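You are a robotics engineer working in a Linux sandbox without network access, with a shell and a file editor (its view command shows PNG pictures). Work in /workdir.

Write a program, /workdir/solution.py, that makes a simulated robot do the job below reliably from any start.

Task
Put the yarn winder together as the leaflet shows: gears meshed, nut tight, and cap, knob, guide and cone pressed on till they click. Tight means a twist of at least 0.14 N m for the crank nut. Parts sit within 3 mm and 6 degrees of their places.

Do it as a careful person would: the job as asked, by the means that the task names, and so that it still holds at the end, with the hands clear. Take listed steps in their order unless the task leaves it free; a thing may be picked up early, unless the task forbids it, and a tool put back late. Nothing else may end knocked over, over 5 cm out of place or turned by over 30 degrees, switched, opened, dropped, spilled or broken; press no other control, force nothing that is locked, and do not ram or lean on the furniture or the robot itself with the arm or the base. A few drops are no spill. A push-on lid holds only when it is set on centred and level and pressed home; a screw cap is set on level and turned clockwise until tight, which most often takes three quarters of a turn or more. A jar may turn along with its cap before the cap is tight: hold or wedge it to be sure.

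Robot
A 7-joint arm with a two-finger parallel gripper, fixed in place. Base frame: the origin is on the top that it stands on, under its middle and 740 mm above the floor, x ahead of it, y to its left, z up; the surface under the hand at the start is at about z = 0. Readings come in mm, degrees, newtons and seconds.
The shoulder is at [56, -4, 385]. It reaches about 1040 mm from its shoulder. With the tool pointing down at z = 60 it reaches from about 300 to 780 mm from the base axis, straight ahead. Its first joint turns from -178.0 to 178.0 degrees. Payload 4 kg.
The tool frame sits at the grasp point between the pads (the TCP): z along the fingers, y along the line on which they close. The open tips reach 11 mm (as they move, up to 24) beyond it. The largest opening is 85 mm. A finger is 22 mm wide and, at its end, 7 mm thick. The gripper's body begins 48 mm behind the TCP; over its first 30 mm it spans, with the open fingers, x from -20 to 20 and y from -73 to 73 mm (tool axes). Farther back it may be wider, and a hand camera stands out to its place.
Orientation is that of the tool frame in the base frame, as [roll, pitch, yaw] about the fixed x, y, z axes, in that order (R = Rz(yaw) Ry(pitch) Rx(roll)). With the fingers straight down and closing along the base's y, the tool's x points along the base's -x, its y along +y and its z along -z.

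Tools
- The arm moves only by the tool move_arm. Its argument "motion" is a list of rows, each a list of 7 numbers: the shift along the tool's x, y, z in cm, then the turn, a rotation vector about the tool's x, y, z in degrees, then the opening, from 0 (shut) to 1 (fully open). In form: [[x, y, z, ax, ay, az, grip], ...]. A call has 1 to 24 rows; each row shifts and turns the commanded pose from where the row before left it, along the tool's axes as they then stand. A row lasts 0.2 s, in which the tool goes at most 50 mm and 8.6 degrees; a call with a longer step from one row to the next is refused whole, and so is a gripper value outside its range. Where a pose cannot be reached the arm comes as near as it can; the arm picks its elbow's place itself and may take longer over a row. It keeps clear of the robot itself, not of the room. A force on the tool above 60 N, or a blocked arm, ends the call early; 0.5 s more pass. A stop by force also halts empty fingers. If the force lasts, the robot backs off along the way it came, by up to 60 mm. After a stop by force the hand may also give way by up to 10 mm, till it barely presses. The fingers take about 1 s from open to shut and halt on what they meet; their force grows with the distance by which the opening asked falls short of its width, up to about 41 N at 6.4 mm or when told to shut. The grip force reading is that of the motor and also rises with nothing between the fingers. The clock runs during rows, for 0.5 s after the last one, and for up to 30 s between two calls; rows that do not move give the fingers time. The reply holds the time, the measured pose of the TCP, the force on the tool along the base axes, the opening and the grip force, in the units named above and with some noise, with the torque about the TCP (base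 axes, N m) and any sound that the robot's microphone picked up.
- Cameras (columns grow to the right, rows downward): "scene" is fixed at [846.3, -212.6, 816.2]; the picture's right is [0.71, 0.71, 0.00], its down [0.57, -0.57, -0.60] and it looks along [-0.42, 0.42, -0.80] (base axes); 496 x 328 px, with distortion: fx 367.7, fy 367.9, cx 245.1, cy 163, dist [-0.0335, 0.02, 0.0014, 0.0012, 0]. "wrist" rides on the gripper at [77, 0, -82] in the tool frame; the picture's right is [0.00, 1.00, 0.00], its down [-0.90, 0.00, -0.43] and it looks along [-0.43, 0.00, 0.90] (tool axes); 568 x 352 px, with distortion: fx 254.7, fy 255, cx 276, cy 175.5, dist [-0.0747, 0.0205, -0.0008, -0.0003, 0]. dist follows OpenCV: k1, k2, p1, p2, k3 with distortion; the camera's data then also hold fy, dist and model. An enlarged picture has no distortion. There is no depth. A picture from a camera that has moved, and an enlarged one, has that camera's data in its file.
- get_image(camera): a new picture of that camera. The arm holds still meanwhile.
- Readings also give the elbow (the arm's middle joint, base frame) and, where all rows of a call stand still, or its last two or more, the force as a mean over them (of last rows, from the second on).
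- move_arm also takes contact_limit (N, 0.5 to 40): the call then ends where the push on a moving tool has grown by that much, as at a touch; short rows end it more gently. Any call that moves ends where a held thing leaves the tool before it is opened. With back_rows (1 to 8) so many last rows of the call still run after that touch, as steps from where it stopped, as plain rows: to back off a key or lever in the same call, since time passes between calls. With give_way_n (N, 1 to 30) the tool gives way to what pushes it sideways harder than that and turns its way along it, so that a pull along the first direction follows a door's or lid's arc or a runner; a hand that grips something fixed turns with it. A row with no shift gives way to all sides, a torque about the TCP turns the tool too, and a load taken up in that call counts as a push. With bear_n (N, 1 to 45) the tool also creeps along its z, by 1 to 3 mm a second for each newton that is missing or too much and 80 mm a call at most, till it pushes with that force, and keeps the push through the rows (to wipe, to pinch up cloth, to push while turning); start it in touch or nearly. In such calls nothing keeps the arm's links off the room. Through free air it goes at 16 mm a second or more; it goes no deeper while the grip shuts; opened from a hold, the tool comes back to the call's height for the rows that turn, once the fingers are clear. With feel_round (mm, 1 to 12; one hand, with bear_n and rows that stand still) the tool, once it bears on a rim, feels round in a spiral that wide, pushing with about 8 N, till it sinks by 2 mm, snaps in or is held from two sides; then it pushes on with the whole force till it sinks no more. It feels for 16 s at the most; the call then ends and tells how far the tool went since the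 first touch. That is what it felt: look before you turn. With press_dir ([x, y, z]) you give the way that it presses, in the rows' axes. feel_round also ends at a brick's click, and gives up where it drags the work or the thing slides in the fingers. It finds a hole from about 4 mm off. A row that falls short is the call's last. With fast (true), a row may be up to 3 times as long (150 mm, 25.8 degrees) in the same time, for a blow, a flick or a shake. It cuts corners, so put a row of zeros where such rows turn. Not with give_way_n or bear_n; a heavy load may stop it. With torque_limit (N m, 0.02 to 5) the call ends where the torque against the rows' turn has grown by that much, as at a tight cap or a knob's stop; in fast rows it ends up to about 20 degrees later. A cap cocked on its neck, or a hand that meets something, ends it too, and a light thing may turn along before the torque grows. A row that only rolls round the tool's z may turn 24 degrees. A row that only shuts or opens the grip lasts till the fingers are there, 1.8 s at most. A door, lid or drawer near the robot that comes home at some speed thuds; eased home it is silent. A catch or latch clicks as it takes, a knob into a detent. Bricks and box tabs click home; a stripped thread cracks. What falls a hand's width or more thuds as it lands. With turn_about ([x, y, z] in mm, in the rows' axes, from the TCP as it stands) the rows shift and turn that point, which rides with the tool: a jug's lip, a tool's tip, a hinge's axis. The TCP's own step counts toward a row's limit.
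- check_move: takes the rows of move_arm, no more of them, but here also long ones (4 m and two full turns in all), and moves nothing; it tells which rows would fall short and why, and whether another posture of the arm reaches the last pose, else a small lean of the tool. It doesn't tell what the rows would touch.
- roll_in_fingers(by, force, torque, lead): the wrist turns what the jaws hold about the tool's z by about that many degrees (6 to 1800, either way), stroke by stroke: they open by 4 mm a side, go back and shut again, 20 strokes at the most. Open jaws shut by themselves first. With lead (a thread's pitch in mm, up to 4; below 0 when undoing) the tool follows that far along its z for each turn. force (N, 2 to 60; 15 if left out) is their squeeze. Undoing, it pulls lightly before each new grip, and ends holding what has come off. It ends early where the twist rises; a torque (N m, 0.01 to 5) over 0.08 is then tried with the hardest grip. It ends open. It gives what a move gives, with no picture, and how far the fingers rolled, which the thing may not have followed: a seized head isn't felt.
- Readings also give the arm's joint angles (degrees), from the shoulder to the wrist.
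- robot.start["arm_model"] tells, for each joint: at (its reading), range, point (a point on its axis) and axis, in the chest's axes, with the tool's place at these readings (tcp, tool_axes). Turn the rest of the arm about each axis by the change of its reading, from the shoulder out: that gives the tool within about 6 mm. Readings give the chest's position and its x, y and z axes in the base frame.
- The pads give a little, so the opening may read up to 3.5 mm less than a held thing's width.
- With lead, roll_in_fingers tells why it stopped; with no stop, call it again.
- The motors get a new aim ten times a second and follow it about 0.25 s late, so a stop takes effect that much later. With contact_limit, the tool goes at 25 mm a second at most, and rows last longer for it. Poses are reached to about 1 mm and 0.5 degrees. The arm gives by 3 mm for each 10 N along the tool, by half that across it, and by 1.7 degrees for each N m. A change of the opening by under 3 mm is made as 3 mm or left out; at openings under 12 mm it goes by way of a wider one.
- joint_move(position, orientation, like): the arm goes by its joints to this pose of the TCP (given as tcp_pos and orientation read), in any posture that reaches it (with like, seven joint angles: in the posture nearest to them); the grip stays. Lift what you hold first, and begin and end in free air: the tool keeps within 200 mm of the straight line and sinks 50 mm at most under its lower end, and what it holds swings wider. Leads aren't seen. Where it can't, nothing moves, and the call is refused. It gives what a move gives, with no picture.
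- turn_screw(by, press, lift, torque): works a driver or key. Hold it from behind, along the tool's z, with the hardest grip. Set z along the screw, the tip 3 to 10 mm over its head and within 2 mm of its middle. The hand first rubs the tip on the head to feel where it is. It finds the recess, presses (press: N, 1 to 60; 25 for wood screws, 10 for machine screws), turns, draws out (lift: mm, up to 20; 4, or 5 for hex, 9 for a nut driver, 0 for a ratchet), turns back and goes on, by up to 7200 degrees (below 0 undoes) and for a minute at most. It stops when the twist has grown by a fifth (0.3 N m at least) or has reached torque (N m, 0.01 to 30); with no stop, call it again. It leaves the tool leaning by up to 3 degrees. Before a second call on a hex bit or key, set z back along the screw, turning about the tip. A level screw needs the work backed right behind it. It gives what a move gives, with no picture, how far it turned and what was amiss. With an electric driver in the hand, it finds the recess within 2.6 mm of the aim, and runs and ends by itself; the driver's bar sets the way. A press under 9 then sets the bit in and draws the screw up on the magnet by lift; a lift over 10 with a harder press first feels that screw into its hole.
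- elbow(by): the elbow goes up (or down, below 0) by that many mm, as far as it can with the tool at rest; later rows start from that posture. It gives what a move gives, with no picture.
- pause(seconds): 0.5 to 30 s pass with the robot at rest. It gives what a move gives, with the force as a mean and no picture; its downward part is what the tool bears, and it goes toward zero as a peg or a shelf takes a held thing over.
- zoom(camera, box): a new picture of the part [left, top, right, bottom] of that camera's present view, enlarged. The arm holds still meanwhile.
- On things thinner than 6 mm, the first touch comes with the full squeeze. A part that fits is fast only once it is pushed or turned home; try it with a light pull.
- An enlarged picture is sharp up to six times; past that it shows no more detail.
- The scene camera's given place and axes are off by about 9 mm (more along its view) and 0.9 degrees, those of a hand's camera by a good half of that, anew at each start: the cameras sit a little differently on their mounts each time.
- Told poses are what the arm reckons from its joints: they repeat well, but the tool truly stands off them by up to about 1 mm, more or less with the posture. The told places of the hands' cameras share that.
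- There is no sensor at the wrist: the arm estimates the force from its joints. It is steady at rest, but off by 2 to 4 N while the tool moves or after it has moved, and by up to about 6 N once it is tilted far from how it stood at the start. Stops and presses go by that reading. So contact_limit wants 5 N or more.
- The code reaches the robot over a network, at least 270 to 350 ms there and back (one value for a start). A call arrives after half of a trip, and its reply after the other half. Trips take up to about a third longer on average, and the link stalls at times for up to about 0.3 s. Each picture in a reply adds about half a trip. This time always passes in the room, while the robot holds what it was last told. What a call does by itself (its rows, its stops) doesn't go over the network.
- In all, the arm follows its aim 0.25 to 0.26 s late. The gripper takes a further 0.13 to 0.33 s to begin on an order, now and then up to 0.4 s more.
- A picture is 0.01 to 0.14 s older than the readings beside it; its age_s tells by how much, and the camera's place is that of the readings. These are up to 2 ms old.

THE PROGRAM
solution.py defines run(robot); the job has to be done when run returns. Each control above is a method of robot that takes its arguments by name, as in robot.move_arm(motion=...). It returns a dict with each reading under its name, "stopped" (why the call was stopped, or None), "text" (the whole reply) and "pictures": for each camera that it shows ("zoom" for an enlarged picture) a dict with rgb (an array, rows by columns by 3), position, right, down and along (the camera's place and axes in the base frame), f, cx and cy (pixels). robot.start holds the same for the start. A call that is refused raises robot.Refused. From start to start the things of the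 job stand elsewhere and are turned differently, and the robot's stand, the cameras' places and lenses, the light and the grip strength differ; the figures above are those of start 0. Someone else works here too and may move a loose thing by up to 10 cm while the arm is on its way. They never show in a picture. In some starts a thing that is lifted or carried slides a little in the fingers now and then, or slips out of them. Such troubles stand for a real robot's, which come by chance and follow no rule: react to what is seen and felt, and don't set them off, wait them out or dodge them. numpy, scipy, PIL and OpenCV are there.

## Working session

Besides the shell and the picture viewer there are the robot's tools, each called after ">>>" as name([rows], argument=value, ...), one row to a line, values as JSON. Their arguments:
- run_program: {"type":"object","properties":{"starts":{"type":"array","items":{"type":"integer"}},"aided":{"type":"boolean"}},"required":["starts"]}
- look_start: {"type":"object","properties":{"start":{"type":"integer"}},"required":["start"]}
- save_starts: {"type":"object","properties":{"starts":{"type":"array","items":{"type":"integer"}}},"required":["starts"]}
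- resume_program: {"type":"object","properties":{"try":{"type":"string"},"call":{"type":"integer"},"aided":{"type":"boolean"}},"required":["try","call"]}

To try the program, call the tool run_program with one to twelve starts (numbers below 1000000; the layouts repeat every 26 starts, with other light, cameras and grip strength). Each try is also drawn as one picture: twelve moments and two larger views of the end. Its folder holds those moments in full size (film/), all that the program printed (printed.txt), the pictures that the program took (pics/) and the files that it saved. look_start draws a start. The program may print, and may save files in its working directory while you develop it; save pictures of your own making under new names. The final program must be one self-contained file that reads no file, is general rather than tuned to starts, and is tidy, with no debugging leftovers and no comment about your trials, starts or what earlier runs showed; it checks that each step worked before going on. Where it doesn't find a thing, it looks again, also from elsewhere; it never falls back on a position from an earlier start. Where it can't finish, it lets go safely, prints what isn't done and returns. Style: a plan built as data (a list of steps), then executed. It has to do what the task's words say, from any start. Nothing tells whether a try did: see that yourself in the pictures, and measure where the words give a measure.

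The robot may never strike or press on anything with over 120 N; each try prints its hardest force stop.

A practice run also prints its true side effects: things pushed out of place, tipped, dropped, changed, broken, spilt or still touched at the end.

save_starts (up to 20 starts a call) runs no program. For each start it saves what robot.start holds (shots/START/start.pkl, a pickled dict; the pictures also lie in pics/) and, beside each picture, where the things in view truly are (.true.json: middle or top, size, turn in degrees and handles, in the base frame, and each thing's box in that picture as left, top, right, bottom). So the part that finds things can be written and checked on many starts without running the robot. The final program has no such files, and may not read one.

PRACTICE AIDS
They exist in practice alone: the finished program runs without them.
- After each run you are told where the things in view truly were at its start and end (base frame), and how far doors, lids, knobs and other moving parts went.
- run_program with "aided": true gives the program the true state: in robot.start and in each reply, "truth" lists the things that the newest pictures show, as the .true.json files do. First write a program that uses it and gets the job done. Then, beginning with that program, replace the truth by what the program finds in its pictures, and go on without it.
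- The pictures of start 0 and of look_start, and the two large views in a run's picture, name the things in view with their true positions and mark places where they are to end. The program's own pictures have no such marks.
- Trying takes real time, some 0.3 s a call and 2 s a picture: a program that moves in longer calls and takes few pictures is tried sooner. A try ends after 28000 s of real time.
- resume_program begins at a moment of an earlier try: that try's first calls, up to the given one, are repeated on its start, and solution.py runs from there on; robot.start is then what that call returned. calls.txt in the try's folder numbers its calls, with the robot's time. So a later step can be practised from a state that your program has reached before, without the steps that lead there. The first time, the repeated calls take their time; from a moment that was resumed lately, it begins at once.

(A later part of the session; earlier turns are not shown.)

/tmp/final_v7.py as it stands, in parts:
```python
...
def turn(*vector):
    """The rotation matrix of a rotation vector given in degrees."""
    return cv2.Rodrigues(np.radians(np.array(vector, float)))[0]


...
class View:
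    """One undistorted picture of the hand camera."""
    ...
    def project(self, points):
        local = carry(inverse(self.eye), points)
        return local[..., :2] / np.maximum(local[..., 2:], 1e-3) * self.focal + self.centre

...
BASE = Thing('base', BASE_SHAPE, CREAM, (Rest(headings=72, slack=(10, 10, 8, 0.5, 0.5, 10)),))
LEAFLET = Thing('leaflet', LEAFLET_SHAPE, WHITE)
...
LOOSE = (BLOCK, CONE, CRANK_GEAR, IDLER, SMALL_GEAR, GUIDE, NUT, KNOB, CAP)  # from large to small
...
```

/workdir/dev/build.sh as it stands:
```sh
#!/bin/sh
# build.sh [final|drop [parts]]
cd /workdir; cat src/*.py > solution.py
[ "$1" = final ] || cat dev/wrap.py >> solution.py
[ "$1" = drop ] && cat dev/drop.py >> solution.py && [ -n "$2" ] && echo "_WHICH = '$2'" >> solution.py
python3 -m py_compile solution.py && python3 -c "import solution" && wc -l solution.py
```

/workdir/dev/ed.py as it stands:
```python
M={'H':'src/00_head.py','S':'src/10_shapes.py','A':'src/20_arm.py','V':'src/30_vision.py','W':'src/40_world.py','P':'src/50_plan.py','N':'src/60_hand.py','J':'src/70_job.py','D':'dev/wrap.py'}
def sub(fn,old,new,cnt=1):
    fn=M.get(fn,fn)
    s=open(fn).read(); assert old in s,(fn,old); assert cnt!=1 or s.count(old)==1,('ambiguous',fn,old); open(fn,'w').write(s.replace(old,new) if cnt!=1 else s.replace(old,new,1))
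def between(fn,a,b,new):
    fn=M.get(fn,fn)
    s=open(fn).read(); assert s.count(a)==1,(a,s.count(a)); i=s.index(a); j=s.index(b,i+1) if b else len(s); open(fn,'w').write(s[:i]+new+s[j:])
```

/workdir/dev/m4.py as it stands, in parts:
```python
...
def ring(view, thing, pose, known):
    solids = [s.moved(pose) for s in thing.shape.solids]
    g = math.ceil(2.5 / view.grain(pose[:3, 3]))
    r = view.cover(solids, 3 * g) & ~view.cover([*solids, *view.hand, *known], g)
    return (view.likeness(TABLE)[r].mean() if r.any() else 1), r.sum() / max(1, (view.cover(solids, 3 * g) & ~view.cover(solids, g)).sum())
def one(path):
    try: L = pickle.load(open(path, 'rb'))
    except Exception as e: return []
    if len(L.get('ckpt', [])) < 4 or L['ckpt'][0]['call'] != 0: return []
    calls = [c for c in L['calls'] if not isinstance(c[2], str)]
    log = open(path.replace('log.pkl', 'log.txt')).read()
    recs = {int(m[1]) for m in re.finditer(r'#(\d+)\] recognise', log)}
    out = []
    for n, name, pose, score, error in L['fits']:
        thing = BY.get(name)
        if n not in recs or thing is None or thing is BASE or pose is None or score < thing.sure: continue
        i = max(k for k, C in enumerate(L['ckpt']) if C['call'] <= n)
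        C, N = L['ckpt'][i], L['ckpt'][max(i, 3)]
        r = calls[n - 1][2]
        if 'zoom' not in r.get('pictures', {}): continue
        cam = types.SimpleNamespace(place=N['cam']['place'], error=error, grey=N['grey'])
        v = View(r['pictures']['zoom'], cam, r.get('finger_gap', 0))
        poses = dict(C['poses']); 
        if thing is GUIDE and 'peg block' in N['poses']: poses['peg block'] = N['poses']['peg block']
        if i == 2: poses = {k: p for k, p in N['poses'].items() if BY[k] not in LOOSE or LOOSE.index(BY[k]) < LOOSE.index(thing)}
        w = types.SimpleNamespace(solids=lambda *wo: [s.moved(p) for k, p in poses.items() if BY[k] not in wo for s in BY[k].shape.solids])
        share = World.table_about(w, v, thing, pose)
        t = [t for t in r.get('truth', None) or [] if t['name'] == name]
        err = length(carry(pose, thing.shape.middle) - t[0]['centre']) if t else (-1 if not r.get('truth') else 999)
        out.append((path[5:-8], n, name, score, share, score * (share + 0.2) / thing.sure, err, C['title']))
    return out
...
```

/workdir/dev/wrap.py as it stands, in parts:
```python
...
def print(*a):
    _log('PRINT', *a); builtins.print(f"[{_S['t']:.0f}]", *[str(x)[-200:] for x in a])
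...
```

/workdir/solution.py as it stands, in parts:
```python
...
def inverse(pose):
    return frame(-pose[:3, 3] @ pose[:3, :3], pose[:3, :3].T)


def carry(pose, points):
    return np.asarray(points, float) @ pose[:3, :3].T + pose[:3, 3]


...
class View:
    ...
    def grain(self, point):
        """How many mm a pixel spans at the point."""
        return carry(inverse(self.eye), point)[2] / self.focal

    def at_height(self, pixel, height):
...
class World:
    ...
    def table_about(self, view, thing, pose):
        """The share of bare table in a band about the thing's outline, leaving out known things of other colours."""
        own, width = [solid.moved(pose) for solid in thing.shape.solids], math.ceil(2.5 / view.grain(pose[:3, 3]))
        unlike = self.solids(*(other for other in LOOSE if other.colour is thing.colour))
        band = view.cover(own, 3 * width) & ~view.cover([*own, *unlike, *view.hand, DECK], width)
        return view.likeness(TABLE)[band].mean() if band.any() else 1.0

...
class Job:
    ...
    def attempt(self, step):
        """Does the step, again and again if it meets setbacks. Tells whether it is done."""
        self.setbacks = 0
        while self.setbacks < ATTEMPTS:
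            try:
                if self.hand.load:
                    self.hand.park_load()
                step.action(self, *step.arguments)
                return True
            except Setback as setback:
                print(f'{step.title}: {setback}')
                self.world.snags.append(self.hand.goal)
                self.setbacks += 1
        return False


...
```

```bash
cd /workdir && tail -32 runs/066_start601/log.txt | cut -c1-220; grep -n "DROP\|NOT CRED\|recognise small\|look for small\|PRINT" runs/066_start597/log.txt | sed -n 1,50p | cut -c1-200
```

```text
    plan = self.choose_transfer(seat)
  File "solution.py", line 1892, in choose_transfer
    hand.inspect(part)
    ~~~~~~~~~~~~^^^^^^
  File "solution.py", line 2145, in new
    r = old(self, *a, **k)
  File "solution.py", line 1654, in inspect
    self.world.examine(thing, middle)
    ~~~~~~~~~~~~~~~~~~^^^^^^^^^^^^^^^
  File "solution.py", line 1157, in examine
    find = self.recognise(view, thing, point)
  File "solution.py", line 2145, in new
    r = old(self, *a, **k)
  File "solution.py", line 1122, in recognise
    best, slack = best_fit(self.guesses(view, thing, point))
                  ~~~~~~~~^^^^^^^^^^^^^^^^^^^^^^^^^^^^^^^^^^
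  File "solution.py", line 1119, in best_fit
    return max(((fit(thing, pose, [view], slack, blockers, reaches=reaches), slack) for pose, slack in guesses),
               key=lambda pair: pair[0].support, default=(Find(), None))
  File "solution.py", line 1119, in <genexpr>
    return max(((fit(thing, pose, [view], slack, blockers, reaches=reaches), slack) for pose, slack in guesses),
                                                                                                       ^^^^^^^
  File "solution.py", line 1105, in guesses
    tried, matches = [], match_silhouettes(view, evidence, thing.shape, poses)
                         ~~~~~~~~~~~~~~~~~^^^^^^^^^^^^^^^^^^^^^^^^^^^^^^^^^^^^
  File "solution.py", line 772, in match_silhouettes
    patch = sample(cv2.GaussianBlur(evidence, (0, 0), scale / 2.5),
                   ~~~~~~~~~~~~~~~~^^^^^^^^^^^^^^^^^^^^^^^^^^^^^^^
cv2.error: OpenCV(4.12.0) /io/opencv/modules/imgproc/src/smooth.dispatch.cpp:293: error: (-215:Assertion failed) ksize.width > 0 && ksize.width % 2 == 1 && ksize.height > 0 && ksize.height % 2 == 1 in function 'createGau


[1182.2 #509] END cpu 83
33:[  63.1 #35] recognise small gear [402.4 398.6   5. ] s=0.44 sup=18 at [405.6 403.3  27.1] tilt 0.0 err [-1.4  0.3  0.1] ttilt 0
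68:[ 126.1 #68] look for small gear [405.6 403.3  27.1] 230.0
71:[ 134.5 #71] recognise small gear [405.6 403.3  27.1] s=0.45 sup=36 at [406.6 402.6  27.2] tilt 0.4 err [-0.4 -0.4  0.2] ttilt 0
83:[ 152.7 #82] DROP small gear [-85.7 -14.   65. ]
87:[ 157.4 #85] PRINT put on the small gear: the small gear slipped out of the fingers
89:[ 157.4 #85] look for small gear [339.5 280.1   0. ] 340
92:[ 164.0 #89] recognise small gear [158.7 510.7   5. ] s=0.37 sup=13 at [181.1 487.6  13.3] tilt 108.2 err [-157.9  207.6  -29.7] ttilt 0
93:[ 164.0 #89] look for small gear [181.1 487.6  13.3] 230.0
97:[ 176.3 #93] recognise small gear [181.1 487.6  13.3] s=0.07 sup=-7 at [188.4 494.4  13.3] tilt 108.2 err [-150.6  214.4  -29.7] ttilt 0
98:[ 176.3 #94] look for small gear [181.1 487.6  13.3] 340
102:[ 193.3 #99] recognise small gear [ 75.8 691.1   5. ] s=0.00 sup=-6 at [ 75.3 744.9  13.3] tilt 108.0 err [-263.7  464.9  -29.7] ttilt 0
103:[ 193.3 #100] recognise small gear [-89.9 413.2   5. ] s=0.27 sup=8 at [-66.8 411.1  13.3] tilt 107.9 err [-405.8  131.1  -29.7] ttilt 0
104:[ 193.3 #100] look for small gear [181.1 487.6  13.3] 340
107:[ 206.5 #104] recognise small gear [-31.4 369.4   5. ] s=0.24 sup=1 at [-41.  332.6  13.3] tilt 108.0 err [-380.    52.6  -29.7] ttilt 0
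108:[ 206.5 #105] recognise small gear [158.7 700.9   5. ] s=0.05 sup=-11 at [194.1 719.6  13.3] tilt 108.0 err [-144.9  439.6  -29.7] ttilt 0
109:[ 206.5 #105] look for small gear [414.8 294.6  28. ] 340
112:[ 214.8 #109] recognise small gear [670.6 232.9   5. ] s=0.45 sup=10 at [694.7 224.1  13.3] tilt 108.0 err [355.7 -55.9 -29.7] ttilt 0
113:[ 214.8 #109] NOT CREDIBLE small gear
114:[ 214.8 #110] recognise small gear [729.1 150.    5. ] s=0.12 sup=2 at [714.  197.9  13.3] tilt 108.0 err [375.  -82.1 -29.7] ttilt 0
115:[ 214.8 #110] look for small gear [714.8 294.6  28. ] 340
119:[ 229.6 #115] recognise small gear [699.8 208.5   5. ] s=0.36 sup=8 at [693.6 217.7  13.3] tilt 108.0 err [354.6 -62.3 -29.7] ttilt 0
120:[ 229.6 #115] NOT CREDIBLE small gear
121:[ 229.6 #116] recognise small gear [665.7 271.9   5. ] s=0.18 sup=4 at [684.2 260.7  13.3] tilt 108.0 err [345.2 -19.3 -29.7] ttilt 0
122:[ 229.6 #116] look for small gear [626.9 506.8  28. ] 340
125:[ 239.5 #119] look for small gear [414.8 594.6  28. ] 340
128:[ 245.2 #122] look for small gear [202.7 506.8  28. ] 340
131:[ 255.4 #126] recognise small gear [144.1 700.9   5. ] s=0.02 sup=-12 at [177.6 731.7  13.3] tilt 108.0 err [-161.4  451.7  -29.7] ttilt 0
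132:[ 255.4 #126] look for small gear [114.8 294.6  28. ] 340
135:[ 263.4 #130] recognise small gear [387.8 237.7   5. ] none
136:[ 263.4 #131] recognise small gear [-60.7 388.9   5. ] s=0.28 sup=4 at [-76.7 378.8  13.3] tilt 108.0 err [-415.7   98.8  -29.7] ttilt 0
137:[ 263.4 #131] look for small gear [202.7  82.5  28. ] 340
141:[ 273.0 #135] look for small gear [414.8  -5.4  28. ] 340
144:[ 279.4 #139] recognise small gear [ 329.3 -137.6    5. ] s=0.33 sup=5 at [ 325.8 -157.7   13.3] tilt 107.9 err [ -13.2 -437.7  -29.7] ttilt 0
145:[ 279.4 #139] NOT CREDIBLE small gear
146:[ 279.4 #139] look for small gear [626.9  82.5  28. ] 340
150:[ 296.1 #144] recognise small gear [ 641.3 -127.9    5. ] s=0.01 sup=-12 at [ 668.8 -173.1   13.3] tilt 108.0 err [ 329.8 -453.1  -29.7] ttilt 0
151:[ 296.1 #145] recognise small gear [ 690.1 -127.9    5. ] s=0.01 sup=-12 at [ 732.5 -142.2   13.3] tilt 108.0 err [ 393.5 -422.2  -29.7] ttilt 0
152:[ 296.1 #145] PRINT put on the small gear: the small gear is nowhere to be seen
154:[ 296.1 #145] look for small gear [181.1 487.6  13.3] 340
167:[ 314.9 #154] recognise small gear [-46.1 691.1   5. ] s=0.01 sup=-12 at [-13.9 710.9  13.3] tilt 108.0 err [-352.9  430.9  -29.7] ttilt 0
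168:[ 314.9 #155] recognise small gear [ 80.7 691.1   5. ] s=0.05 sup=-8 at [ 79.1 718.1  13.3] tilt 108.0 err [-259.9  438.1  -29.7] ttilt 0
169:[ 314.9 #155] look for small gear [181.1 487.6  13.3] 340
174:[ 330.8 #160] look for small gear [414.8 294.6  28. ] 340
178:[ 338.3 #165] recognise small gear [465.8 150.    5. ] none
179:[ 338.3 #165] look for small gear [714.8 294.6  28. ] 340
182:[ 345.9 #169] recognise small gear [816.8 359.6   5. ] none
183:[ 345.9 #170] recognise small gear [992.3 135.4   5. ] s=0.00 sup=-9 at [1013.4  149.5   13.3] tilt 108.0 err [ 674.4 -130.5  -29.7] ttilt 0
184:[ 345.9 #170] look for small gear [626.9 506.8  28. ] 340
187:[ 357.5 #174] recognise small gear [758.3 237.7   5. ] none
188:[ 357.5 #175] recognise small gear [704.7 140.2   5. ] none
```

```bash
cd /workdir && grep -n "DROP\|NOT CRED\|recognise small\|look for small\|PRINT" runs/066_start606/log.txt | sed -n 1,40p | cut -c1-200; awk '/DROP yarn/{f=1} f' runs/066_start601/log.txt | grep -v "joint\b" | cut -c1-200 | sed -n 1,110p
```

```text
34:[  73.0 #35] look for small gear [ 54.8 369.7   5. ] 340
37:[  91.2 #39] recognise small gear [ 40.2 364.8   5. ] s=0.57 sup=56 at [ 49.4 366.6  27.1] tilt 0.1 err [-0.6  0.6  0.1] ttilt 0
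81:[ 160.7 #78] look for small gear [ 49.4 366.6  27.1] 230.0
86:[ 168.1 #83] recognise small gear [ 49.4 366.6  27.1] s=0.60 sup=59 at [ 49.8 365.8  27.2] tilt 0.4 err [-0.2 -0.2  0.2] ttilt 0
97:[ 186.3 #93] DROP small gear [-72.5  23.3  64.9]
101:[ 190.8 #96] PRINT put on the small gear: the small gear slipped out of the fingers
103:[ 190.8 #96] look for small gear [302.4 318.8   0. ] 340
106:[ 195.3 #100] recognise small gear [293.7 364.8   5. ] none
107:[ 195.3 #100] look for small gear [302.4 318.8   0. ] 340
111:[ 209.3 #104] look for small gear [364.6 295.   28. ] 340
114:[ 215.2 #107] look for small gear [664.6 295.   28. ] 340
119:[ 224.4 #113] recognise small gear [771.5 257.6   5. ] none
120:[ 224.4 #114] recognise small gear [937.2 457.5   5. ] s=0.02 sup=-12 at [973.  450.9  13.3] tilt 108.0 err [670.  131.9 -29.7] ttilt 0
121:[ 224.4 #114] look for small gear [576.7 507.2  28. ] 340
125:[ 239.5 #119] recognise small gear [683.7 696.3   5. ] s=0.01 sup=-14 at [715.7 728.4  13.3] tilt 108.0 err [412.7 409.4 -29.7] ttilt 0
126:[ 239.5 #120] recognise small gear [937.2 491.6   5. ] s=0.17 sup=-4 at [929.6 518.   13.2] tilt 108.0 err [626.6 199.  -29.8] ttilt 0
127:[ 239.5 #120] look for small gear [364.6 595.   28. ] 340
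131:[ 258.2 #124] look for small gear [152.4 507.2  28. ] 340
140:[ 267.5 #131] recognise small gear [157.2 701.2   5. ] s=0.01 sup=-13 at [164.1 720.7  13.3] tilt 108.0 err [-138.9  401.7  -29.7] ttilt 0
141:[ 267.5 #132] recognise small gear [ 35.3 696.3   5. ] s=0.01 sup=-13 at [ 47.9 728.8  13.3] tilt 108.0 err [-255.1  409.8  -29.7] ttilt 0
142:[ 267.5 #132] look for small gear [ 64.6 295.   28. ] 340
145:[ 277.3 #136] recognise small gear [-125.5  389.2    5. ] s=0.25 sup=2 at [-151.4  379.4   13.3] tilt 108.1 err [-454.4   60.4  -29.7] ttilt 0
146:[ 277.3 #136] look for small gear [152.4  82.9  28. ] 340
150:[ 286.2 #140] look for small gear [364.6  -5.   28. ] 340
153:[ 291.5 #144] recognise small gear [498.5  43.1   5. ] s=0.29 sup=5 at [513.8  24.   13.3] tilt 108.0 err [ 210.8 -295.   -29.7] ttilt 0
154:[ 291.5 #145] recognise small gear [ 405.8 -117.8    5. ] none
155:[ 291.5 #145] look for small gear [576.7  82.9  28. ] 340
158:[ 300.7 #149] recognise small gear [937.2  62.6   5. ] s=0.03 sup=-2 at [976.8  90.7  13.3] tilt 108.0 err [ 673.8 -228.3  -29.7] ttilt 0
159:[ 300.7 #149] PRINT put on the small gear: the small gear is nowhere to be seen
161:[ 300.7 #149] look for small gear [302.4 318.8   0. ] 340
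165:[ 311.3 #153] look for small gear [302.4 318.8   0. ] 340
168:[ 318.0 #156] look for small gear [364.6 295.   28. ] 340
172:[ 328.3 #160] look for small gear [664.6 295.   28. ] 340
175:[ 334.6 #164] recognise small gear [742.2 438.    5. ] none
176:[ 334.6 #165] recognise small gear [937.2 179.6   5. ] s=0.21 sup=-1 at [931.5 213.6  13.3] tilt 108.1 err [ 628.5 -105.4  -29.7] ttilt 0
177:[ 334.6 #165] look for small gear [576.7 507.2  28. ] 340
180:[ 341.2 #169] recognise small gear [820.2 691.5   5. ] s=0.01 sup=-13 at [799.4 727.5  13.3] tilt 108.0 err [496.4 408.5 -29.7] ttilt 0
181:[ 341.2 #170] recognise small gear [678.8 696.3   5. ] s=0.01 sup=-15 at [712.1 729.9  13.3] tilt 108.0 err [409.1 410.9 -29.7] ttilt 0
182:[ 341.2 #170] look for small gear [364.6 595.   28. ] 340
186:[ 360.0 #174] look for small gear [152.4 507.2  28. ] 340
[ 985.5 #407] DROP yarn guide [-128.6  -34.    51.8]
[ 987.2 #408]     move_ 1  [342.3 269.1 102.2] tilt 54 F [-0.9  2.6  2.7] g 46.5  
[ 989.0 #409]     move_ 1  [342.4 269.1 102.2] tilt 54 F [-0.8  2.5  2.7] g 4.0  
[ 990.0 #410]     move_ 1  [342.3 269.1 102.2] tilt 54 F [-0.7  2.6  2.7] g 4.0  
[ 990.0 #410] PRINT press in the guide: the yarn guide slid down until the fingers caught its rod
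[ 991.8 #411]     move_ 3  [342.1 268.5 157.5] tilt 54 F [-0.4  2.4  1. ] g 4.0  
[ 998.7 #414]     move_ 2  [802.3 355.4 126.9] tilt 54 F [1.4 1.2 1.2] g 3.6  
[ 999.9 #415]     move_ 2  [802.5 355.9 120.3] tilt 54 F [2.1 2.2 0.8] g 3.6  
[1003.2 #416]     move_ 12 {'contact_limit': 6} [803.  355.3  91.2] tilt 54 F [0.7 3.1 1.5] g 3.6  
[1003.2 #416] let go at [812.5 351.2  -9. ] in base [336.2  57.3  -9. ]
[1004.6 #417]     move_ 3  [803.  355.3  91.5] tilt 54 F [0.6 3.2 1.4] g 3.6  
[1006.1 #418]     move_ 1  [803.  355.3  91.5] tilt 54 F [0.5 3.  1.6] g 11.9  
[1008.1 #419]     move_ 6  [760.7 372.7 123.1] tilt 54 F [2.5 1.7 1. ] g 11.9  
[1008.1 #419] inspect yarn guide
[1008.1 #419] look for yarn guide [811.8 352.   69. ] 230.0
[1011.8 #421]     move_ 2  [715.3 407.4 155.7] tilt 45 F [0.6 1.2 1.2] g 0.0  
[1011.8 #423] recognise yarn guide [811.8 352.   69. ] s=0.35 sup=20 at [813.5 351.5  69.1] tilt 1.1 err [11.5 -4.5  0.1] ttilt 7
[1011.8 #424] TAKE yarn guide cost 15 width 16 tilts 53 54 to [355.7 294.9  16.7] hold [-6.6 11.4 56.2]
[1026.8 #428]     move_ 2  [774.9 308.7  92.9] tilt 53 F [ 1.6  3.5 -1.3] g 24.8  
[1026.8 #429] measure yarn guide s=0.09 sup=-20 at [812.8 353.   69.1] tilt 0.8 err [10.8 -3.   0.1] ttilt 7 moved [-0.71, 1.49, 0.02] [ 0.5  0.5 -0. ]
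[1026.8 #429] PRINT press in the guide: the yarn guide is not where it was seen
[1026.8 #429] inspect yarn guide
[1026.8 #429] look for yarn guide [813.5 351.5  69.1] 230.0
[1037.7 #433]     move_ 2  [770.8 278.3 181.7] tilt 30 F [ 0.9  1.1 -0.1] g 0.0  
[1037.7 #435] recognise yarn guide [813.5 351.5  69.1] s=0.33 sup=16 at [803.6 351.9  90. ] tilt 1.7 err [ 1.6 -4.1 21. ] ttilt 7
[1037.7 #436] TAKE yarn guide cost 19 width 16 tilts 54 54 to [355.7 294.9  16.7] hold [-6.6 11.4 46.2]
[1046.9 #438]     move_ 2  [795.6 294.9 102.7] tilt 54 F [ 1.2  2.8 -2.4] g 24.8  
[1046.9 #439] measure yarn guide s=0.27 sup=8 at [803.6 351.7  90. ] tilt 1.9 err [ 1.6 -4.3 21. ] ttilt 7 moved [-0.04, -0.23, 0.02] [-1.   0.2 -0.1]
[1048.7 #440]     move_ 2  [796.8 306.6  94.5] tilt 53 F [ 0.3  2.3 -1.9] g 24.8  
[1051.2 #441]     move_ 8 {'contact_limit': 9} [801.6 338.   70.2] tilt 53 F [ 1.2  2.5 -1.3] g 24.8  
[1052.8 #442]     move_ 1  [802.1 338.5  71.3] tilt 53 F [ 0.6  2.5 -1.2] g 15.5  
[1054.3 #443]     move_ 3  [801.8 338.6  94.5] tilt 53 F [ 1.9  3.  -2.3] g 15.5  
[1055.5 #444]     move_ 2  [802.1 338.5  99.5] tilt 53 F [ 1.2  3.2 -3.1] g 15.5  
[1074.0 #448]     move_ 2  [350.5 305.7 101.8] tilt 54 F [1.9 1.1 9.5] g 15.5  
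[1075.2 #449]     move_ 2  [353.2 303.5 100.1] tilt 55 F [ 2.8 -3.6 22.9] g 15.8  
[1076.5 #450]     move_ 12 {'contact_limit': 8} [350.  306.   82.6] tilt 54 F [-0.7  2.5  1.1] g 0.0  ['stopped in row 4: the held thing left the tool; the commanded pose is now the measured one']
[1077.6 #451]     move_ 1  [350.  305.9  82.5] tilt 54 F [0.  2.3 1.4] g 0.0  
[1077.6 #451] PRINT press in the guide: the yarn guide slipped out of the fingers
[1077.6 #451] inspect yarn guide
[1077.6 #451] look for yarn guide [350.  305.9   0. ] 340
[1086.5 #454]     move_ 2  [414.7 268.5 234.4] tilt 15 F [-0.4  0.4 -0.5] g 0.0  
[1086.5 #457] recognise yarn guide [277.3 196.3  38.5] s=0.43 sup=34 at [256.6 166.6   7.9] tilt 89.9 err [ 0.6  0.6 -0.1] ttilt 90
[1086.5 #457] look for yarn guide [256.6 166.6   7.9] 230.0
[1095.2 #459]     move_ 2  [266.6 183.3 148.2] tilt 15 F [0.4 2.5 2.1] g 0.0  
[1095.2 #461] recognise yarn guide [256.6 166.6   7.9] s=0.39 sup=30 at [256.1 166.2   7.9] tilt 89.9 err [ 0.1  0.2 -0.1] ttilt 90
[1095.2 #462] TAKE yarn guide cost 47 width 16 tilts 19 72 to [355.7 294.9  16.7] hold [ -0.  -23.1  41. ]
[1107.4 #465]     move_ 2  [261.6 175.9  82.7] tilt 19 F [ 0.   1.3 -1.5] g 24.8  
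[1107.4 #466] measure yarn guide s=0.40 sup=29 at [256.3 166.2   7.9] tilt 89.9 err [ 0.3  0.2 -0.1] ttilt 90 moved [0.16, 0.03, -0.01] [ 0.1  0.  -0.2]
[1109.2 #467]     move_ 2  [259.  179.5  68.5] tilt 19 F [ 0.3  0.9 -1.4] g 24.8  
[1111.8 #468]     move_ 9 {'contact_limit': 9} [252.2 190.   31.1] tilt 19 F [-0.6  0.9  0. ] g 24.8  
[1113.5 #469]     move_ 1  [252.3 190.   31.3] tilt 19 F [-0.4  0.7 -0.1] g 15.8  
[1114.9 #470]     move_ 3  [252.3 190.2  55.4] tilt 19 F [ 0.4  0.7 -1.3] g 15.8  
[1122.7 #473]     move_ 1  [313.3  67.1  60.1] tilt 3 F [0.5 0.8 0.7] g 0.0  
[1122.7 #473] PRINT press in the guide: the yarn guide slipped out of the fingers
[1122.7 #473] inspect yarn guide
[1122.7 #473] look for yarn guide [313.3  67.1   0. ] 340
[1129.2 #476]     move_ 2  [246.9 182.  207.5] tilt 30 F [0.  0.8 0.7] g 0.0  
[1129.2 #479] recognise yarn guide [253.  147.6  38.5] s=0.32 sup=16 at [291.9 141.8   8. ] tilt 90.1 err [-0.1  3.8  0. ] ttilt 90
[1129.2 #479] look for yarn guide [291.9 141.8   8. ] 230.0
[1137.3 #481]     move_ 2  [367.8 184.7 118.8] tilt 45 F [-3.3  2.1 -0.7] g 0.0  
[1137.3 #483] recognise yarn guide [291.9 141.8   8. ] s=0.51 sup=47 at [285.6 134.7   2.9] tilt 90.0 err [-6.4 -3.3 -5.1] ttilt 90
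[1137.3 #484] inspect yarn guide
[1137.3 #484] look for yarn guide [285.6 134.7   2.9] 230.0
[1148.4 #487]     move_ 2  [302.2 125.  142.3] tilt 15 F [-0.3  2.9 -0.1] g 0.0  
[1148.4 #489] recognise yarn guide [285.6 134.7   2.9] s=0.41 sup=32 at [292.3 139.4   8. ] tilt 89.9 err [ 0.3  1.4 -0. ] ttilt 90
[1148.4 #490] TAKE yarn guide cost 112 width 16 tilts 20 72 to [355.7 294.9  16.7] hold [ 6.  22.3 41. ]
[1156.4 #492]     move_ 2  [280.7 147.3  82.5] tilt 20 F [-1.2  1.7  0.6] g 24.8  
[1156.4 #493] measure yarn guide s=0.37 sup=25 at [292.3 139.6   7.9] tilt 89.6 err [ 0.3  1.6 -0.1] ttilt 90 moved [0.01, 0.21, -0.07] [ 0.1 -0.3  0.3]
[1158.2 #494]     move_ 2  [277.2 143.1  68.2] tilt 19 F [-0.5  0.7  1. ] g 24.8  
[1160.6 #495]     move_ 8 {'contact_limit': 9} [268.3 133.1  30.3] tilt 19 F [-0.6  0.9  1.1] g 24.8  
[1162.3 #496]     move_ 1  [268.3 133.3  30.4] tilt 19 F [-0.6  0.9  0.9] g 0.0  
[1163.7 #497]     move_ 1  [268.3 133.3  30.3] tilt 19 F [-0.6  0.9  1. ] g 24.8  
[1166.0 #498]     move_ 7  [280.9 147.6  82.4] tilt 19 F [-1.9  0.2 -0.1] g 24.8  
[1166.0 #498] PRINT press in the guide: the fingers did not close on the yarn guide
[1166.0 #498] inspect yarn guide
[1166.0 #498] look for yarn guide [292.3 139.6   7.9] 230.0
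[1171.1 #500]     move_ 2  [302.3 157.1 147.9] tilt 15 F [-1.4 -0.6  0.1] g 0.0  
[1171.1 #501] recognise yarn guide [292.3 139.6   7.9] s=0.00 sup=-36 at [292.4 139.6   7.9] tilt 89.6 err [102.4   3.6  -1.1] ttilt 90
[1171.1 #504] recognise yarn guide [192.2 141.5  38.5] s=0.14 sup=-1 at [29.2 91.4  8. ] tilt 90.0 err [-160.8  -44.6   -1. ] ttilt 90
[1171.1 #506] recognise yarn guide [256.  175.   38.5] s=0.44 sup=36 at [197.2 138.3   8.1] tilt 90.8 err [ 7.2  2.3 -0.9] ttilt 90
[1171.1 #506] look for yarn guide [197.2 138.3   8.1] 230.0
[1182.2 #508]     move_ 2  [294.4  81.6  92.9] tilt 60 F [-2.   4.9 -2.5] g 0.0  
[1182.2 #509] PRINT Traceback (most recent call last):
  File "solution.py", line 2229, in run
    try: _run(robot)
         ~~~~^^^^^^^
  File "solution.py", line 2124, in run
    if not job.attempt(step):
           ~~~~~~~~~~~^^^^^^
  File "solution.py", line 2145, in new
    r = old(self, *a, **k)
  File "solution.py", line 2145, in new
    r = old(self, *a, **k)
  File "solution.py", line 2145, in new
    r = old(self, *a, **k)
  File "solution.py", line 2074, in attempt
    step.action(self, *step.arguments)
    ~~~~~~~~~~~^^^^^^^^^^^^^^^^^^^^^^^
  File "solution.py", line 2027, in mount
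    plan = self.choose_transfer(seat)
  File "solution.py", line 1892, in choose_transfer
    hand.inspect(part)
    ~~~~~~~~~~~~^^^^^^
  File "solution.py", line 2145, in new
    r = old(self, *a, **k)
  File "solution.py", line 1654, in inspect
    self.world.examine(thing, middle)
    ~~~~~~~~~~~~~~~~~~^^^^^^^^^^^^^^^
  File "solution.py", line 1157, in examine
    find = self.recognise(view, thing, point)
```

```bash
cd /workdir && cat > dev/w1.py <<'EOF'
import sys, pickle, types
sys.path.insert(0, '/tmp'); import shutil; shutil.copy('/tmp/final_v7.py', '/tmp/sol7.py')
from sol7 import *
BY = {t.name: t for t in (*LOOSE, BASE, LEAFLET)}
def load(run):
    L = pickle.load(open(f'runs/{run}/log.pkl', 'rb')); calls = [c for c in L['calls'] if not isinstance(c[2], str)]; C = L['ckpt'][3]
    cam = types.SimpleNamespace(place=C['cam']['place'], error=C['error'], grey=C['grey'])
    return L, calls, C, cam
if __name__ == '__main__':
    rows = []
    for run, ns in (('066_start597', (88, 108)), ('066_start606', (99, 103))):
        L, calls, C, cam = load(run)
        for n in ns:
            while 'zoom' not in calls[n - 1][2].get('pictures', {}): n += 1
            p = calls[n - 1][2]['pictures']['zoom']; v = View(p, cam, 0)
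            c = v.project(C['poses']['base'][:3, 3]).astype(int)
            axes = turn(0, 0, -58)[:2, :2].astype(np.float32); along = cv2.transform(v.chroma - cam.grey, axes.T)[..., 0]
            box = np.s_[max(c[1] - 90, 0):max(c[1] - 90, 0) + 180, max(c[0] - 130, 0):max(c[0] - 130, 0) + 260]
            a = cv2.applyColorMap(np.uint8(np.clip((along + 0.1) / 0.35, 0, 1) * 255), cv2.COLORMAP_JET)
            rows.append(np.vstack([cv2.resize(x[box], (325, 225), interpolation=cv2.INTER_CUBIC) for x in (np.array(p['rgb'])[..., ::-1], a)]))
            print(run, n, p['f'])
    cv2.imwrite('out/k.png', np.hstack(rows))
EOF
python3 dev/w1.py; grep -n "BASE_SHAPE\|^PLATE\|SMALL_GEAR_SHAPE" -A4 src/10_shapes.py | head -70
```

```text
066_start597 88 237.2
066_start597 108 237.2
066_start606 99 237.2
066_start606 104 237.2
196:PLATE = box((-137.7, 116.8), (-37.5, 37.5), (0, 16))
197-TABS = [box((x - 12, x + 12), (side * 36, side * 59.5), (0, 3)) for x in (-84.5, 70) for side in (-1, 1)]
198:BASE_SHAPE = Shape(
199-    [Lathe(WASHER + pin(4, 18, 50), SPINDLE), Lathe(WASHER + pin(5, 18, 52.5), AXLE),
200-     Lathe(WASHER + [(5, 18), (5, 42)] + pin(2.95, 42, 56), CRANK),
201-     Lathe([(0, 16), (10.9, 16), (10.9, 36), (6.2, 36), (4.7, 34.5), (4.7, 18), (0, 18)], SOCKET),
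202-     Slab(PLATE, 3.5)],
--
220:SMALL_GEAR_SHAPE = Shape(
221-    [Lathe([(0, 0), (14.9, 0), (14.9, 10), (9.5, 10), (9.5, 40)] + pin(5, 40, 54), lowest_edge=8)],
222-    [drum(19.5, 0, 10), drum(9.5, 10, 40), drum(5, 40, 54)])
223-IDLER_SHAPE = wheel(24.9, 9.5)
224-CRANK_GEAR_SHAPE = wheel(37.2, 10.8, drum(3.5, 0, 16, CRANK_PIN))
```

View /workdir/out/k.png

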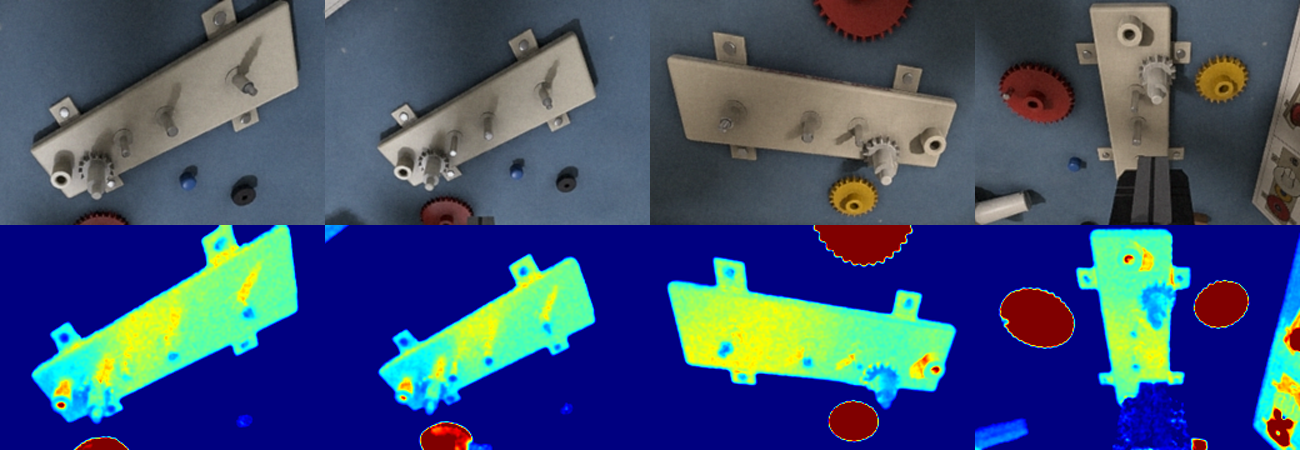

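```bash
cd /workdir && python3 - <<'EOF'
import glob,re,numpy as np,collections
rows=[]
for f in sorted(glob.glob('runs/*/log.txt')):
    t=open(f).read().split('\n')
    if any('DROP' in l for l in t): continue
    cal=[l for l in t if ' calib ' in l]
    if not cal: continue
    m=re.search(r'base \[\s*(\S+)\s+(\S+)\s+\S+\s*\]\s+(\S+)',cal[-1]); bx,by,h=map(float,m.groups()); h=np.radians(h)
    for i,l in enumerate(t):
        if 'PRINT' in l and 'slipped' in l:
            for k in range(i-1,0,-1):
                m=re.search(r'(?:move_|joint) \d+ .*?\[\s*(-?[\d.]+)\s+(-?[\d.]+)\s+(-?[\d.]+)\s*\] tilt',t[k])
                if m: break
            x,y,z=map(float,m.groups()); u=(x-bx)*np.cos(h)+(y-by)*np.sin(h); v=-(x-bx)*np.sin(h)+(y-by)*np.cos(h)
            rows.append((f[5:-8],re.search(r'the ([a-z ]+) slipped',l.split(': ')[-1])[1],round(u),round(v),round(z),-140<u<120 and abs(v)<40))
n=len([f for f in glob.glob('runs/*/log.txt')])
print(n,len(rows),collections.Counter((r[1],r[5]) for r in rows))
for r in rows:
    if 'small' in r[1] or 'cone' in r[1]: print(r)
EOF
grep -h "slipped" runs/0{40,42,43,45,46,48,56,57,58,62,63}_*/printed.txt 2>/dev/null | sed 's/.*: //' | sort | uniq -c
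```

```text
157 27 Counter({('crank gear', np.False_): 8, ('crank knob', np.False_): 6, ('idler gear', np.False_): 5, ('winding cone', np.False_): 4, ('yarn guide', np.False_): 2, ('axle cap', np.False_): 1, ('small gear', np.False_): 1})
('031_start160', 'winding cone', 60, -131, 90, np.False_)
('033_start174', 'small gear', -151, 47, 98, np.False_)
('037_start209', 'winding cone', -101, -207, 167, np.False_)
('044_start259', 'winding cone', 259, -160, 146, np.False_)
('047_start1041', 'winding cone', -56, -201, 75, np.False_)
      3 the axle cap slipped out of the fingers
     10 the crank gear slipped out of the fingers
      2 the crank knob slipped out of the fingers
      8 the idler gear slipped out of the fingers
      5 the small gear slipped out of the fingers
      5 the winding cone slipped out of the fingers
      2 the yarn guide slipped out of the fingers
```

```bash
cd /workdir && python3 - <<'EOF'
import sys
sys.path.insert(0,'dev')
from ed import *
sub('V', "        return carry(inverse(self.eye), point)[2] / self.focal\n", "        return max(carry(inverse(self.eye), point)[2], 40) / self.focal\n")
sub('W', "other for other in LOOSE if other.colour is thing.colour", "other for other in self.poses if other.colour is thing.colour")
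EOF
dev/build.sh final; grep -n "\.grain(" solution.py | cut -c1-150
sed -i 's/w = types.SimpleNamespace(solids=/w = types.SimpleNamespace(poses={BY[k]: p for k, p in poses.items()}, solids=/' dev/m4.py
OMP_NUM_THREADS=1 python3 dev/m4.py && python3 - <<'EOF'
import pickle, numpy as np
R = pickle.load(open('/tmp/ring.pkl','rb'))
print('low true')
for r in sorted((r for r in R if r[6]<25), key=lambda r:r[5])[:14]: print(r[0],r[1],r[2],*[round(float(x),2) for x in r[3:7]],r[7])
print('false')
for r in R:
    if r[6]>=25 and r[0][:3]=='066': print(r[0],r[1],r[2],*[round(float(x),2) for x in r[3:7]],r[7])
EOF
```

```text
2127 solution.py
669:        seen = [(view, view.project(carry(pose, marks)), view.grain(pose[:3, 3])) for view, pose in measured]
710:    grain = view.grain(points.mean(0))
747:            grains.append(np.full(len(found), view.grain(pivot)))
770:    scale = shape.radius / 16 / view.grain(middle)
848:    metal = sample(cv2.GaussianBlur(view.likeness(GREY), (0, 0), 1.5 / view.grain(pose[:3, 3])), view.project(points))
1139:        own, width = [solid.moved(pose) for solid in thing.shape.solids], math.ceil(2.5 / view.grain(pose[:3, 3]))
109 2037
low true
051_start390 32 winding cone 0.39 0.58 0.79 3.53 find the parts
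037_start209 330 winding cone 0.43 0.72 1.03 7.36 press on the cone
033_start172 29 peg block 0.82 0.59 1.08 13.89 find the parts
053_start520 56 small gear 0.49 0.47 1.1 0.64 put on the small gear
049_start298 83 small gear 0.45 0.56 1.14 3.26 put on the small gear
044_start259 392 winding cone 0.41 0.86 1.16 2.71 press on the cone
060_start579 170 crank nut 0.44 0.88 1.18 3.25 put on the nut
049_start272 78 small gear 0.5 0.51 1.19 0.55 put on the small gear
049_start306 51 winding cone 0.48 0.74 1.19 6.47 find the parts
050_start338 42 small gear 0.43 0.63 1.19 2.57 find the parts
053_start520 34 small gear 0.38 0.77 1.22 0.94 find the parts
034_start184 186 idler gear 0.31 1.0 1.22 13.3 mesh the idler gear
054_start1066 41 small gear 0.44 0.64 1.23 2.18 find the parts
037_start208 42 small gear 0.45 0.62 1.24 2.19 find the parts
false
066_start593 37 crank knob 0.46 0.23 0.44 254.05 find the parts
066_start597 89 small gear 0.37 0.45 0.8 262.54 put on the small gear
066_start597 109 small gear 0.45 0.41 0.93 361.34 put on the small gear
066_start597 115 small gear 0.36 0.47 0.81 361.3 put on the small gear
066_start597 139 small gear 0.33 0.0 0.22 438.91 put on the small gear
066_start597 246 small gear 0.31 0.27 0.48 480.36 put on the small gear
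066_start597 247 small gear 0.3 0.34 0.55 484.11 put on the small gear
066_start597 280 small gear 0.35 0.47 0.78 361.05 put on the small gear
066_start611 32 crank nut 0.4 1.0 1.21 397.79 find the parts
```

```bash
cd /workdir && python3 - <<'EOF'
import sys
sys.path.insert(0,'dev')
from ed import *
sub('J', '''        """Does the step, again and again if it meets setbacks. Tells whether it is done."""
''', '''        """Does the step, again and again if it meets setbacks or a fit breaks down. Tells whether it is done."""
''')
sub('J', "            except Setback as setback:\n                print(", "            except (Setback, ValueError, cv2.error) as setback:\n                print(")
EOF
dev/build.sh final; awk 'length > 120' solution.py | wc -l; python3 -m pyflakes solution.py 2>/dev/null; cp solution.py /tmp/final_v7.py && rm -rf /tmp/src_v7 && cp -r src /tmp/src_v7
```

```text
2127 solution.py
0
```

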